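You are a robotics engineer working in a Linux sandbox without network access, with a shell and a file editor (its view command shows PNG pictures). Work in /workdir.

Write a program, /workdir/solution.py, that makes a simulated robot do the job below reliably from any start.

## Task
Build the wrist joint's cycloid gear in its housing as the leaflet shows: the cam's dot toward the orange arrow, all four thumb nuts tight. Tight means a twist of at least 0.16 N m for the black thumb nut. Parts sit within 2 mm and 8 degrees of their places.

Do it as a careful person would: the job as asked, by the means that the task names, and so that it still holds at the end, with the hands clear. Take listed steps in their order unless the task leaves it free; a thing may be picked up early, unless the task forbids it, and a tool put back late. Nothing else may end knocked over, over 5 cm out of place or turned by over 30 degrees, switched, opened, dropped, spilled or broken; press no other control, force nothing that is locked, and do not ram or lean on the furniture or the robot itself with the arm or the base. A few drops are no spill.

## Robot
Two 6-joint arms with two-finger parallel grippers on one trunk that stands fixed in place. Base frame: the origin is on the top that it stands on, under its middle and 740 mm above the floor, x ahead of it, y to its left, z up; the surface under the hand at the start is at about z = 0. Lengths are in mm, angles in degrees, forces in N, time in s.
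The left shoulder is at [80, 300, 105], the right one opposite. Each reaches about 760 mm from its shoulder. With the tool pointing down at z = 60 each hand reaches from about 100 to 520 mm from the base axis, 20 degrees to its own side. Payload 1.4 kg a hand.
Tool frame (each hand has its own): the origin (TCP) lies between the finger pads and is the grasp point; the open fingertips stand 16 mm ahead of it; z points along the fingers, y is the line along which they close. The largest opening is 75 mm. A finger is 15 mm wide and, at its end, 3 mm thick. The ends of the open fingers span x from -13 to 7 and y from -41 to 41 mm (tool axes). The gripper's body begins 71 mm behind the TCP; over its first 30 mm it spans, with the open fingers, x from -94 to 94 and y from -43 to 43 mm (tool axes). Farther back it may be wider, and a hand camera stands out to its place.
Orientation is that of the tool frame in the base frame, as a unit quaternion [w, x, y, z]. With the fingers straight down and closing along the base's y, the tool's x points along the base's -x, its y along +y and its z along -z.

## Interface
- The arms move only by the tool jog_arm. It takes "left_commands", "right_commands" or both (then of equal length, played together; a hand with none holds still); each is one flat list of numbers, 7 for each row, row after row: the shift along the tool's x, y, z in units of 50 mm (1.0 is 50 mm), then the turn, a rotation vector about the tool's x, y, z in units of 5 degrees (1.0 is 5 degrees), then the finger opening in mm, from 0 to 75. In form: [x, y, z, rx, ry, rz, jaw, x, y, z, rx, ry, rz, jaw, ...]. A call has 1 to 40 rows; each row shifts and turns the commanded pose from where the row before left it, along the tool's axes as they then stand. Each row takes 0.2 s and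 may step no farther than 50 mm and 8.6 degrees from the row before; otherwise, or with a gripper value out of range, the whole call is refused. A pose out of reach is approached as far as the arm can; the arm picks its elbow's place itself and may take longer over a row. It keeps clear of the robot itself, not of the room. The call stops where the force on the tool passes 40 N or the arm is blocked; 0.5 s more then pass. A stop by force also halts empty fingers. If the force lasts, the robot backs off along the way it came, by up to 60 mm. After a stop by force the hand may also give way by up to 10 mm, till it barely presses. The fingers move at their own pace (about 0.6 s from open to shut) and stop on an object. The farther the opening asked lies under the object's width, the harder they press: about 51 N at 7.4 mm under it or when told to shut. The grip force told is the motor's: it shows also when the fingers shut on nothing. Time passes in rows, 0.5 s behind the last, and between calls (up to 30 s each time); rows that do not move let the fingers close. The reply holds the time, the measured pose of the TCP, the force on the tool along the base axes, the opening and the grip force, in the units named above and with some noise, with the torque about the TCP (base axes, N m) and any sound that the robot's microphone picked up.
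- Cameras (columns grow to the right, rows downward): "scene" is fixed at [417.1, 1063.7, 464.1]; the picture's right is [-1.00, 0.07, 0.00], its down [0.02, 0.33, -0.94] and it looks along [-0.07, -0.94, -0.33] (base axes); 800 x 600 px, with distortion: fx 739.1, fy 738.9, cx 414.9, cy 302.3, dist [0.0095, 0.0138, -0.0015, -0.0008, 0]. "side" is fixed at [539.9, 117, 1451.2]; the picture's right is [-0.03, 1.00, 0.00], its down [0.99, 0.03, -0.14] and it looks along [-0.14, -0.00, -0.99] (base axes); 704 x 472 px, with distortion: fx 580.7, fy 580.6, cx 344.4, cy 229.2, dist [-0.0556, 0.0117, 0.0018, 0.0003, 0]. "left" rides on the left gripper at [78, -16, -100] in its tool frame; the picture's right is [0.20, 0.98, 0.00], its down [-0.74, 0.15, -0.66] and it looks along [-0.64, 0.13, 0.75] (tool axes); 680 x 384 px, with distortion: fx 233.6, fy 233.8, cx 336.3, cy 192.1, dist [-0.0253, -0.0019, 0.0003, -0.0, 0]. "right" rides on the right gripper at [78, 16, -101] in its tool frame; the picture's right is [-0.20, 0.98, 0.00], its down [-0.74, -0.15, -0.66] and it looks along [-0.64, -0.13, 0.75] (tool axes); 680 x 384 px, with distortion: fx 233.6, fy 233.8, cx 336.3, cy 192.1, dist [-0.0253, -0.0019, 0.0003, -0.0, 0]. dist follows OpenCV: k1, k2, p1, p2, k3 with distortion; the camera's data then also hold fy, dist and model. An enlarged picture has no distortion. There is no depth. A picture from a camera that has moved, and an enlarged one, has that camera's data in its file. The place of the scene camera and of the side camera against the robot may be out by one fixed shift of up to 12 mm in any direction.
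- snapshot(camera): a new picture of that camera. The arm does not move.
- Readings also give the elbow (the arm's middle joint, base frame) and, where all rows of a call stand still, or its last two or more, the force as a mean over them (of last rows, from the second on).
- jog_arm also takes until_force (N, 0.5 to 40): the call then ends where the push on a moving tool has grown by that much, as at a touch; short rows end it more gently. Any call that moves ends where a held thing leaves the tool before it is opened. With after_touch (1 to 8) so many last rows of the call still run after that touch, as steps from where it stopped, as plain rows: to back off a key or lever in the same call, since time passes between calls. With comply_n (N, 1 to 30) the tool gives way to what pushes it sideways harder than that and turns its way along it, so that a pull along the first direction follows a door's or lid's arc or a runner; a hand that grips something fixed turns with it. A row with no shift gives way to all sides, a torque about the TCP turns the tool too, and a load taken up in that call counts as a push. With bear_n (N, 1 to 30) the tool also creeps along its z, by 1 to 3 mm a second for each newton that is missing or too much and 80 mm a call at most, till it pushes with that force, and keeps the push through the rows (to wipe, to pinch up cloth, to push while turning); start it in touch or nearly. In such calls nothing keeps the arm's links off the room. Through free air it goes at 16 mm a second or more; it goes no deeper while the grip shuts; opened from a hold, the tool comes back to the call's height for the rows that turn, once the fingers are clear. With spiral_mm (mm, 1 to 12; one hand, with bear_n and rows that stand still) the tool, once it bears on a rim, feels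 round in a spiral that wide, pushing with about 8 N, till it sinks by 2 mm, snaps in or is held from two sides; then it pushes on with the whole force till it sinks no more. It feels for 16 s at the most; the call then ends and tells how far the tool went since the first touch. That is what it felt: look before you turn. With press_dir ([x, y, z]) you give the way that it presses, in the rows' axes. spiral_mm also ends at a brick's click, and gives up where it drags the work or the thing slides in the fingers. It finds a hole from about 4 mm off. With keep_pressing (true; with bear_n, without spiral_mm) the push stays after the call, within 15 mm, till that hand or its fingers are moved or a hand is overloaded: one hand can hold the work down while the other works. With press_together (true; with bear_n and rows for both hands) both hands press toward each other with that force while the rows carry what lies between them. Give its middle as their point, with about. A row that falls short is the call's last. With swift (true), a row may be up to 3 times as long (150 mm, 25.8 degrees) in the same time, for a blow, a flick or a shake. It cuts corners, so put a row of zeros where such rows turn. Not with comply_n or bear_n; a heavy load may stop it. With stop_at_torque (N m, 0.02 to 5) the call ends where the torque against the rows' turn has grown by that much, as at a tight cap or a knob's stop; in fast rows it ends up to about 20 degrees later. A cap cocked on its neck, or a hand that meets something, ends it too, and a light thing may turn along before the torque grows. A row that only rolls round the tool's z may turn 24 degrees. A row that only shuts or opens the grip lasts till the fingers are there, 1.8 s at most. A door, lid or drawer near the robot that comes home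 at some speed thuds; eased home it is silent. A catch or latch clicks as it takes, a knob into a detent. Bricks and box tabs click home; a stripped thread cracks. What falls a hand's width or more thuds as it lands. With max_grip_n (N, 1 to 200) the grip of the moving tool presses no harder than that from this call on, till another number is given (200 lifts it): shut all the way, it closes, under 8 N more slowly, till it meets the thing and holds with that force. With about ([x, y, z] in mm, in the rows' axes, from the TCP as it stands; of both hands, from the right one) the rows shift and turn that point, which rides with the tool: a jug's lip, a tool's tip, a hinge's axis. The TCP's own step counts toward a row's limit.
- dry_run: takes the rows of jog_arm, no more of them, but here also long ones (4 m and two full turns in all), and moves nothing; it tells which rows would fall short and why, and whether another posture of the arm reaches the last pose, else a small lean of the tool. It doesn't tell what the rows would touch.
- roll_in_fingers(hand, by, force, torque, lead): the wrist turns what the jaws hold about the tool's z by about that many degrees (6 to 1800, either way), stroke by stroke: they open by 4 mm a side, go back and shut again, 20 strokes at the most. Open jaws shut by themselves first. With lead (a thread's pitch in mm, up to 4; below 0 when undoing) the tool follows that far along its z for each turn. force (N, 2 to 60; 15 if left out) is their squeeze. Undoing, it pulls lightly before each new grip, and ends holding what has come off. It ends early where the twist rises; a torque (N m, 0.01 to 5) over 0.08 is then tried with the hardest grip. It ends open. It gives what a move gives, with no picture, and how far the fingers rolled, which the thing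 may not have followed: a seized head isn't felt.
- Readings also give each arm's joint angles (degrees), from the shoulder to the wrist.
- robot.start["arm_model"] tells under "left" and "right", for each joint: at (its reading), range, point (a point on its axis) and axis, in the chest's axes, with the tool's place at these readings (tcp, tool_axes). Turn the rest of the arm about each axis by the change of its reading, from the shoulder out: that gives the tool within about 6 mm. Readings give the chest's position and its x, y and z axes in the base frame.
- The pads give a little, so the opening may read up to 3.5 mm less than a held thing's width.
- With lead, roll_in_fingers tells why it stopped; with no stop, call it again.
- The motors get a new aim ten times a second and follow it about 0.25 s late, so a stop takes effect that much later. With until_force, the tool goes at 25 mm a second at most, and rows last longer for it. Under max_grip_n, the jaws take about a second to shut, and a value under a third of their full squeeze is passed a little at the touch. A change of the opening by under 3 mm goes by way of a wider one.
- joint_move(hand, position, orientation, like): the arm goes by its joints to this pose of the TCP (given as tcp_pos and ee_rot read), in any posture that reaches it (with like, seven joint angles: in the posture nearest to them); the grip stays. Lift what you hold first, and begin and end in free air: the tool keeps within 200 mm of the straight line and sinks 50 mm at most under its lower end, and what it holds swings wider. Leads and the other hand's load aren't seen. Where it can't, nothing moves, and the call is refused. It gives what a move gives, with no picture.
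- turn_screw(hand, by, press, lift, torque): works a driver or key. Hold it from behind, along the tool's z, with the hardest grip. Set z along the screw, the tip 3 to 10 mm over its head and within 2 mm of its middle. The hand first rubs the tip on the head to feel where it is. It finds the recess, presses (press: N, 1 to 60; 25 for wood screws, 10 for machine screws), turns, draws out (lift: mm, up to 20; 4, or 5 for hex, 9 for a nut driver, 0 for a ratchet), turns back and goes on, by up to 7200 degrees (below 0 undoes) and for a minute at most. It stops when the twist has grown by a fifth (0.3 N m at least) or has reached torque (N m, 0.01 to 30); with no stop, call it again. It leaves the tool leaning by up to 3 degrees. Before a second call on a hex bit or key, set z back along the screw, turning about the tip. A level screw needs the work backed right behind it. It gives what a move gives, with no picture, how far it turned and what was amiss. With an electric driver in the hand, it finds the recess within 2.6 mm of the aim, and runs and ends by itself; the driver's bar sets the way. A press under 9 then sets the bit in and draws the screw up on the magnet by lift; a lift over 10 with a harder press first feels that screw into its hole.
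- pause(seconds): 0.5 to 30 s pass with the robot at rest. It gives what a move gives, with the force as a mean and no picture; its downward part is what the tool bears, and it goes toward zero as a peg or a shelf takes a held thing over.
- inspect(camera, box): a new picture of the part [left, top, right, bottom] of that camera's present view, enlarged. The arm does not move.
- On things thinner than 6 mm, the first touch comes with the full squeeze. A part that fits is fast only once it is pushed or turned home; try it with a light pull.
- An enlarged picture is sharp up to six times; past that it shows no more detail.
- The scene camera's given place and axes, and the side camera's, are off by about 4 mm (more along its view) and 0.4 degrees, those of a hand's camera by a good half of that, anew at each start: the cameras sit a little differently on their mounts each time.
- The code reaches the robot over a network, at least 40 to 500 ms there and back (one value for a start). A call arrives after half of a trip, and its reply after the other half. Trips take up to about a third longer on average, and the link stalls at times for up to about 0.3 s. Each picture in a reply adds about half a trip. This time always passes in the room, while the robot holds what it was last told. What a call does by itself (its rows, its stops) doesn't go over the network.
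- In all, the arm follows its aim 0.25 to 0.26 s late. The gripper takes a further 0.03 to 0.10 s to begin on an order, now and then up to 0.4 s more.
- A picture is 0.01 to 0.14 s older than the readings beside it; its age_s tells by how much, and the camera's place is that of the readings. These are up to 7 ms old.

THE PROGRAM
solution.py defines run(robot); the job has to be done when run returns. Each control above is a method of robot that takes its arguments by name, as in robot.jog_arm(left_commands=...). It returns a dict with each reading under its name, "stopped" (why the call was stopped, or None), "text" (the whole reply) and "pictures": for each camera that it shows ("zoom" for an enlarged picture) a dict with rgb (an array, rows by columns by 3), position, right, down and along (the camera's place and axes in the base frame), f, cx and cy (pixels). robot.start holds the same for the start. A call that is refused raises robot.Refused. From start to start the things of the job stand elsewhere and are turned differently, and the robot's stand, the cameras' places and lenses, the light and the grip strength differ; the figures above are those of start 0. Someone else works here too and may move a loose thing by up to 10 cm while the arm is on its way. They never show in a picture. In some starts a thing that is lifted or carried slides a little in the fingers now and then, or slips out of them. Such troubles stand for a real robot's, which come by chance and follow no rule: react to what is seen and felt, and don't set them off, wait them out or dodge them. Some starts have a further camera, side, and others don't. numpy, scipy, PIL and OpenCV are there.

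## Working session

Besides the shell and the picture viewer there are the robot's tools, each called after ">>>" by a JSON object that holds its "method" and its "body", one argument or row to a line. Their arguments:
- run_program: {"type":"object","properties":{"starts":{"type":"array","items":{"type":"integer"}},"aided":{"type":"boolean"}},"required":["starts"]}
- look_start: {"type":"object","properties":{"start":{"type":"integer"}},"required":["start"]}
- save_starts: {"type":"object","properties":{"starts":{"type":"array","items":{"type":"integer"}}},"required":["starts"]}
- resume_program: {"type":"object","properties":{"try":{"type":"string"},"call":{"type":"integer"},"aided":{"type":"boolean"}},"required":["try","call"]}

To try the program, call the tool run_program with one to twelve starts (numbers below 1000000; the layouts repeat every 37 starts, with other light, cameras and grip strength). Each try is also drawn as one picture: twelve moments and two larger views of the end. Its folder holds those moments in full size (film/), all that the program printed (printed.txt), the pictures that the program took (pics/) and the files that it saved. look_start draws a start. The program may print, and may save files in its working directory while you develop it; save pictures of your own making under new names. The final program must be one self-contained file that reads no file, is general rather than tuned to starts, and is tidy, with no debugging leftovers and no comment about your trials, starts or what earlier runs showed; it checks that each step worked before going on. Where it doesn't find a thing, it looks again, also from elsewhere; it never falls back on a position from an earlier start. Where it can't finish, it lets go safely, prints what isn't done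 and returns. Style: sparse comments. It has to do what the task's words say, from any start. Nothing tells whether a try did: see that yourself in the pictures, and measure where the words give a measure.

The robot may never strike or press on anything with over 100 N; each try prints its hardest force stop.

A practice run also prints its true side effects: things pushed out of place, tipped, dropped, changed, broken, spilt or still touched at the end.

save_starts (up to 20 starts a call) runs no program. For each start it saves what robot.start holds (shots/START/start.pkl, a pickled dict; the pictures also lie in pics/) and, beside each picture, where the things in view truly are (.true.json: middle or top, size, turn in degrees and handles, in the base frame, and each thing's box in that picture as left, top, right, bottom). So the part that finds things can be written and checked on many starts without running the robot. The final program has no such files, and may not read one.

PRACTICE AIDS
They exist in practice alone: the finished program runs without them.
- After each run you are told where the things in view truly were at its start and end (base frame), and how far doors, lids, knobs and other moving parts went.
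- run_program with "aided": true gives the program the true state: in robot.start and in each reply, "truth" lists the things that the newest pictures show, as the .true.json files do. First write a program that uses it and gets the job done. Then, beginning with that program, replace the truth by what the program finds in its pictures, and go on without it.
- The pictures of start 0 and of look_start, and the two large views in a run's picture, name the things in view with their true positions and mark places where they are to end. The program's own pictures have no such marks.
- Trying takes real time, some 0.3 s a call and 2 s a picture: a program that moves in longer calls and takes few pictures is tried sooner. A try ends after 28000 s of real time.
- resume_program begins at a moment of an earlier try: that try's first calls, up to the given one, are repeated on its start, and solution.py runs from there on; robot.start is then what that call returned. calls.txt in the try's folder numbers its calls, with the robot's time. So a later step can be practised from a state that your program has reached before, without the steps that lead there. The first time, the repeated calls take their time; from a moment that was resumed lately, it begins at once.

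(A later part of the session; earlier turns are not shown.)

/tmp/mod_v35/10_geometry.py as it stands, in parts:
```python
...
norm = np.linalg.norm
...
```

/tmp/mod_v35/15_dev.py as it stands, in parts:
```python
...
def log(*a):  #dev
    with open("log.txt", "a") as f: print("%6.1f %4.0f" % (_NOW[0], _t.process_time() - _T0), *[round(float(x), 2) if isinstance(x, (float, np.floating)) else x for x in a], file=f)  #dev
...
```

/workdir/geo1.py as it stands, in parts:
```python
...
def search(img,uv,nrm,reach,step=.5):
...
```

```bash
cd /workdir && grep -v "^ *[0-9.]* *[0-9]*   \(  \)" runs/036_start1007/log.txt | cut -c1-220 | sed -n 1,110p
```

```text
   7.2   10 housing right 0.84 753 [-1.3   0.37  2.85  9.19  3.32  5.72] 1
  21.0   11 tips right 0.92 [-3.83 -1.4   1.7 ] 2
  21.0   15 housing right 0.82 719 [-1.44  1.15  0.11  6.71 -7.72  1.48] 3
  29.4   21 housing right 0.89 737 [-0.76  0.1  -0.18 -2.07  0.83  3.1 ] 4
  37.4   22 housing right 0.88 718 [-0.74  0.16 -0.13 -1.74  0.74  1.87] 5
  45.6   25 housing right 0.86 732 [-1.01 -0.72  0.46  1.32 -8.57 -0.63] 6
  48.9   26 housing right 0.84 779 [-0.13 -0.36  0.42  0.42 -3.5  -1.93] 7
  48.9   26 calib right [-0.    1.26 -1.46  0.77  1.81 -0.47] [-1.89  5.6  -4.63] [-0.24  0.09 -0.47] [ 0.86 -2.31 -3.86] chi [12.91 11.8   4.28  6.84  5.98  2.55]
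  57.5   27 tips left 0.88 [ 1.16 -0.54  1.14] 8
  57.5   32 housing left 0.85 772 [ 2.82 -1.08  3.9  14.58 12.16  9.5 ] 9
  68.0   38 housing left 0.84 740 [ 2.04 -0.22 -0.55  6.34  0.1   8.16] 10
  77.1   43 housing left 0.84 733 [ 1.12  0.24  0.8  -6.45  2.16  4.96] 11
  85.6   44 housing left 0.81 720 [-0.24  0.15  0.08  5.08 -2.47 -3.17] 12
  89.5   46 housing left 0.86 719 [-0.33 -0.07  0.01 -0.49  0.3   0.38] 13
  94.9   47 housing left 0.85 723 [ 0.36 -1.12 -0.01  1.71  3.51  1.21] 14
  94.9   48 calib left [0.29 0.27 0.09 3.54 0.39 4.69] [15.02  0.4  -2.63] [-0.2   0.2   0.24] [-0.11  1.32 -0.07] chi [ 4.32  9.92 10.25  3.63  2.76 13.59]
  94.9   52 leaflet 0.67 646 [-0.62 -0.01  0.15  2.96  6.43  1.34] 15
 103.0   53   ident roller 0 0.87 103 [285.72 177.95  -0.53] -0.0 16
 103.0   53   ident roller 90 0.69 108 [297.44 178.97   2.77] -174.37 17
 103.0   53 blob gold [285.08 177.36   8.  ] roller
 103.0   54   ident roller 0 0.88 108 [472.63 235.51  -2.17] -0.0 18
 103.0   54   ident roller 90 0.57 93 [466.83 234.38   3.92] 10.62 19
 103.0   54 blob gold [468.12 234.48   8.  ] roller
 103.0   55   ident roller 0 0.89 108 [484.55 301.96  -2.49] -0.0 20
 103.0   55   ident roller 90 0.53 100 [493.4  304.88   4.17] -161.76 21
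 103.0   55 blob gold [479.97 299.87   8.  ] roller
 103.0   55   ident roller 0 0.77 109 [574.81 229.39  -4.41] -0.0 22
 103.0   56   ident roller 90 0.43 93 [550.88 225.87  12.85] 8.92 23
 103.0   56 blob gold [559.75 226.63   8.  ] roller
 103.0   57   ident disc 0 0.84 396 [285.22 277.26   0.11] -3.38 24
 103.0   57 blob orange [280.46 276.6    9.  ] disc
 103.0   57   ident flange 0 0.94 175 [132.03 165.27   3.84] 34.19 25
 103.0   57 blob blue [144.84 161.74   9.  ] flange
 103.0   58   ident bearing 0 0.79 169 [ 295.92 -257.86    5.27] -0.0 26
 103.0   59   ident bearing 90 0.45 164 [ 301.76 -267.04   12.41] 122.6 27
 103.0   59 blob red [ 294.02 -277.44    5.  ] bearing
 103.0   59   ident cam 0 0.52 66 [ 52.01 -69.37   2.24] -96.28 28
 103.0   59   ident thumb nut 0 0.9 41 [ 50.76 -70.14   2.74] 0.0 29
 103.0   60   ident thumb nut 48 0.73 44 [ 57.89 -74.9    3.78] 158.01 30
 103.0   61   ident cam 90 0.62 48 [ 49.92 -60.1   12.32] 7.92 31
 103.0   61   ident thumb nut 90 0.8 45 [ 52.29 -80.54  12.14] 98.72 32
 103.0   62   ident cam 180 0.71 48 [ 51.75 -69.3   19.02] 0.0 33
 103.0   62   ident thumb nut 180 0.68 60 [ 50.94 -73.1   19.32] 0.0 34
 103.0   62 blob black [ 60.36 -77.81   9.  ] thumb nut
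 103.0   63   ident cam 0 0.5 121 [ 165.1  -169.51    1.46] -50.21 35
 103.0   63   ident thumb nut 0 0.74 93 [ 166.95 -171.22    1.49] -0.0 36
 103.0   63   ident thumb nut 48 0.62 84 [ 167.18 -177.1     5.97] 96.66 37
 103.0   65   ident cam 90 0.64 105 [ 160.63 -155.03   15.85] 12.57 38
 103.0   65   ident thumb nut 90 0.56 117 [ 164.81 -162.5    10.13] -76.09 39
 103.0   66   ident cam 180 0.66 108 [ 162.64 -161.5    25.3 ] 0.0 40
 103.0   66   ident thumb nut 180 0.56 113 [ 165.89 -168.41   23.42] 0.0 41
 103.0   66 blob black [ 166.7  -172.72    9.  ] thumb nut
 103.0   67   ident cam 0 0.5 121 [ 206.48 -289.65    0.91] -45.59 42
 103.0   67   ident thumb nut 0 0.77 97 [ 208.9  -292.96    0.69] 0.0 43
 103.0   68   ident thumb nut 48 0.61 84 [ 209.16 -295.12    5.47] 105.69 44
 103.0   69   ident cam 90 0.57 102 [ 210.38 -298.14   -0.42] 13.34 45
 103.0   69   ident thumb nut 90 0.52 120 [ 206.68 -283.92    8.92] -76.33 46
 103.0   70   ident cam 180 0.58 109 [ 206.85 -290.68   17.38] 0.0 47
 103.0   70   ident thumb nut 180 0.46 112 [ 208.56 -292.     21.29] 0.0 48
 103.0   70 blob black [ 208.1  -294.01    9.  ] thumb nut
 103.0   71   ident cam 0 0.93 106 [394.91   9.54  -2.21] -76.55 49
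 103.0   71   ident thumb nut 0 0.58 77 [391.73  11.9    2.09] -0.0 50
 103.0   71 blob black [391.11   8.15   9.  ] cam
 103.0   72   ident cam 0 0.36 100 [445.18 227.54   2.28] -28.2 51
 103.0   72   ident thumb nut 0 0.35 63 [478.45 232.22  -7.51] -0.0 52
 103.0   72   ident thumb nut 48 0.46 82 [467.52 236.98   5.09] -137.48 53
 103.0   73   ident thumb nut 90 0.38 103 [456.98 234.27  11.91] -31.25 54
 103.0   73   ident thumb nut 180 0.49 76 [474.12 235.64  11.37] 0.0 55
 103.0   73 blob black [455.01 232.53   9.  ] None
 103.0   75   ident cover 0 0.93 275 [244.94 -63.93   2.82] 61.25 56
 103.0   75 blob white [234.67 -53.95   9.  ] cover
 103.0   75 survey left [-66.25 -19.51  96.36  80.73  -1.95 -39.77] ['roller', 'thumb nut']
 130.9   76   ident roller 0 0.88 57 [572.72 228.97  -5.54] -0.0 57
 130.9   77   ident roller 90 0.46 78 [563.25 229.23   2.59] -1.57 58
 130.9   77 blob gold [559.21 228.61   8.  ] roller
 130.9   78   ident cam 0 0.51 120 [275.24 181.65   1.06] 140.86 59
 130.9   78   ident thumb nut 0 0.53 85 [275.9  179.9    0.91] -0.0 60
 130.9   79   ident thumb nut 48 0.71 76 [284.02 169.68   2.03] 106.51 61
 130.9   79   ident thumb nut 90 0.58 106 [278.6  190.23  12.74] -114.29 62
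 130.9   80   ident thumb nut 180 0.67 110 [280.33 180.45  16.14] 0.0 63
 130.9   80 blob black [272.27 180.41   9.  ] None
 130.9   81   ident cover 0 0.29 277 [290.7  732.28  23.81] 44.73 64
 130.9   81 blob white [261.03 667.48   9.  ] None
 130.9   81 survey left [-33.32 -19.14 118.07  75.59 -24.72 -21.66] ['roller', 'thumb nut']
 139.3   82   ident roller 0 0.95 108 [484.79 112.2   -5.35] 0.0 65
 139.3   82 blob gold [478.89 118.04   8.  ] roller
 139.3   82   ident roller 0 0.94 108 [522.46 166.91  -5.07] 0.0 66
 139.3   82 blob gold [516.22 171.04   8.  ] roller
 139.3   83   ident cam 0 0.51 43 [400.15 176.25  -3.42] -82.89 67
 139.3   83   ident thumb nut 0 0.49 43 [397.33 181.38  -3.46] -0.0 68
 139.3   84   ident thumb nut 48 0.7 56 [385.15 189.69   6.53] -45.0 69
 139.3   84   ident thumb nut 90 0.74 82 [410.45 187.63   5.55] -135.54 70
 139.3   85   ident thumb nut 180 0.57 56 [401.78 179.99  12.01] 0.0 71
 139.3   85 blob black [391.58 196.09   9.  ] None
 139.3   85   ident cam 0 0.46 120 [451.41 245.22  -0.66] -18.51 72
 139.3   86   ident thumb nut 0 0.53 75 [468.14 236.69  -4.41] 0.0 73
 139.3   86   ident thumb nut 48 0.71 76 [469.26 236.02   0.22] 140.82 74
 139.3   87   ident thumb nut 90 0.56 93 [470.46 242.65   9.33] 179.15 75
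 139.3   87   ident thumb nut 180 0.57 106 [462.6  240.12   7.71] 0.0 76
 139.3   87 blob black [453.99 243.59   9.  ] None
 139.3   88   ident cam 0 0.34 121 [485.29 116.93  -1.85] 156.91 77
 139.3   88   ident thumb nut 0 0.34 95 [476.08 121.16   3.8 ] 0.0 78
 139.3   88   ident thumb nut 48 0.42 83 [482.94 118.58   5.12] 132.84 79
 139.3   89   ident thumb nut 90 0.47 101 [473.47 126.81  10.59] -89.19 80
 139.3   89   ident thumb nut 180 0.41 99 [484.22 112.76  10.01] 0.0 81
 139.3   89 blob black [468.58 127.81   9.  ] None
 139.3   89 survey left [ 3.86 -2.66 98.94 62.34 -8.21 15.19] ['roller', 'thumb nut']
 154.5   90   ident cam 0 0.61 57 [68.86 76.17 -0.25] 108.66 82
 154.5   91   ident thumb nut 0 0.97 36 [67.31 77.88  0.51] 0.0 83
 154.5   91   ident thumb nut 48 0.62 39 [73.52 75.73  7.54] -106.5 84
```

View /workdir/v/a.png

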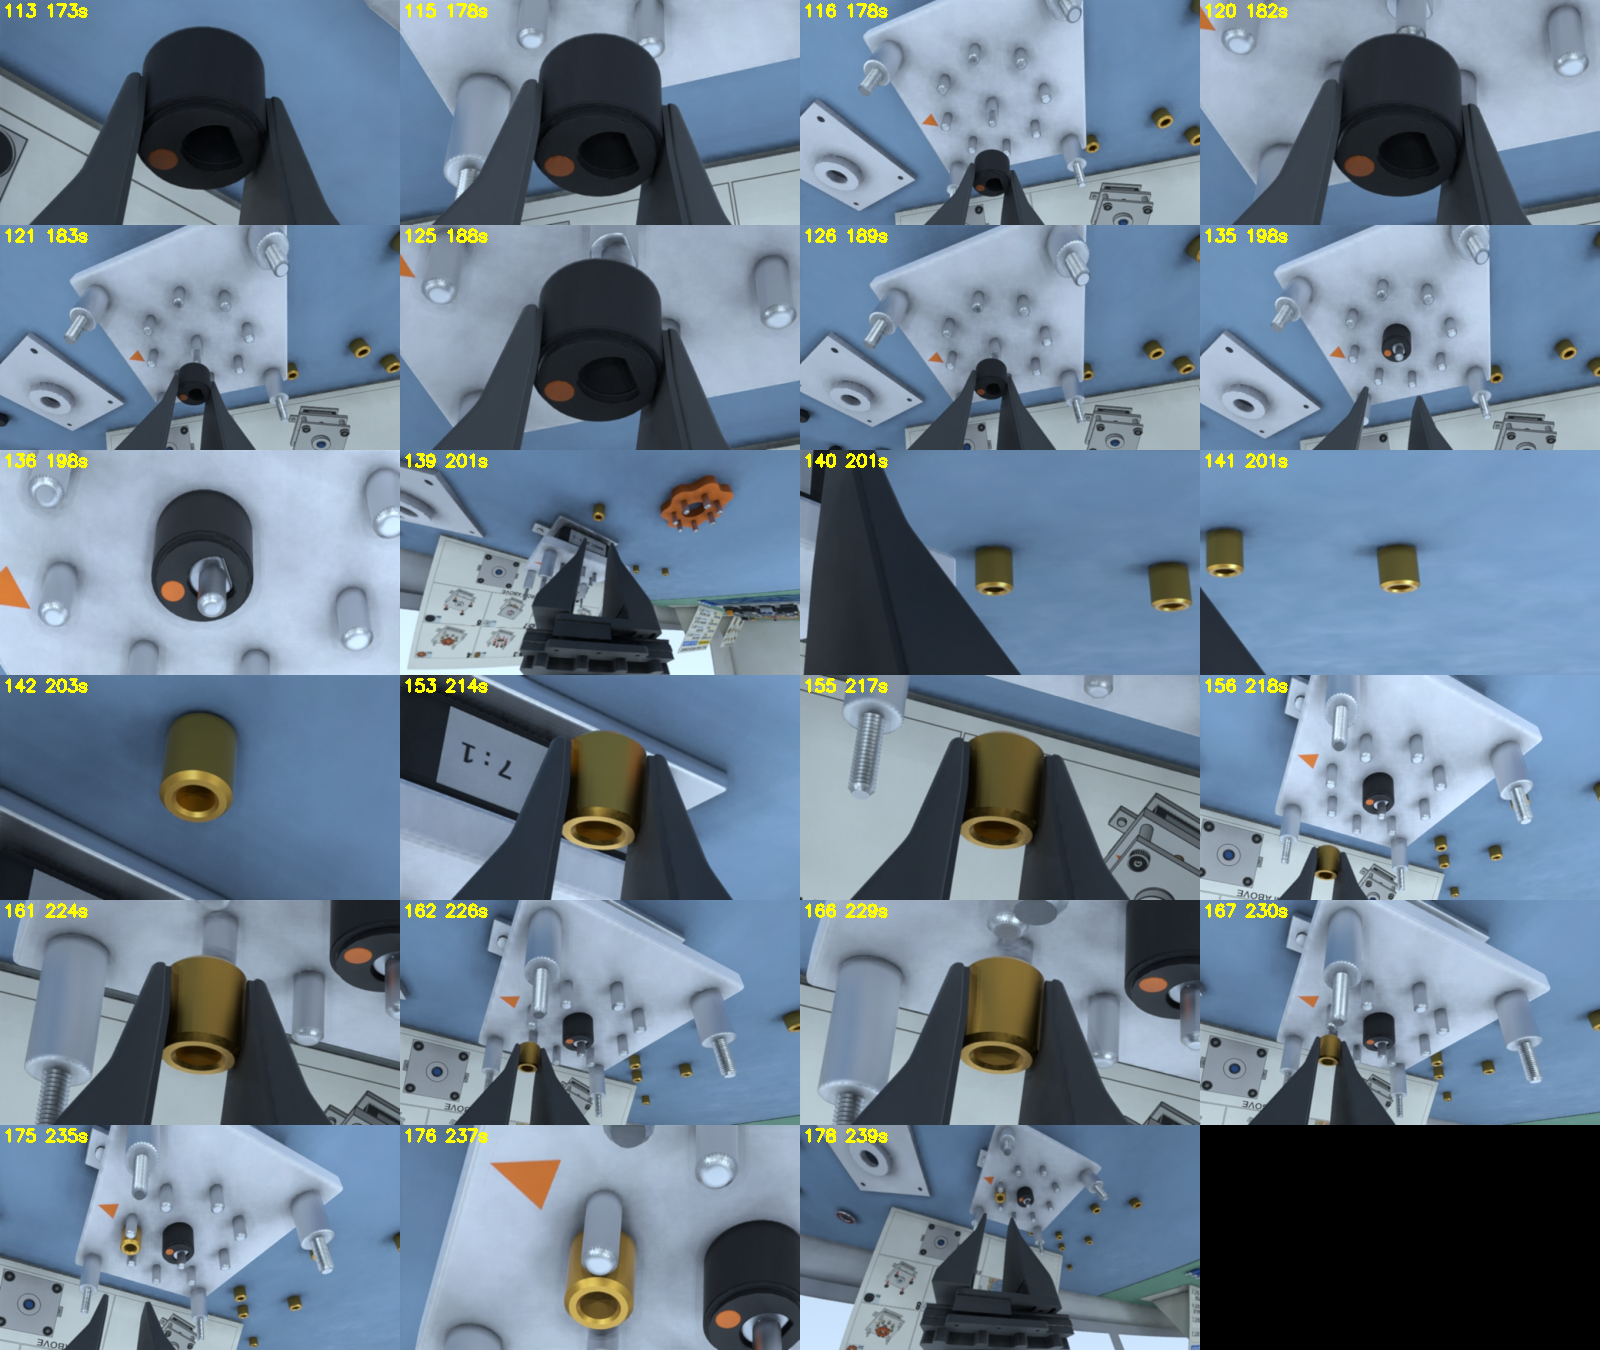

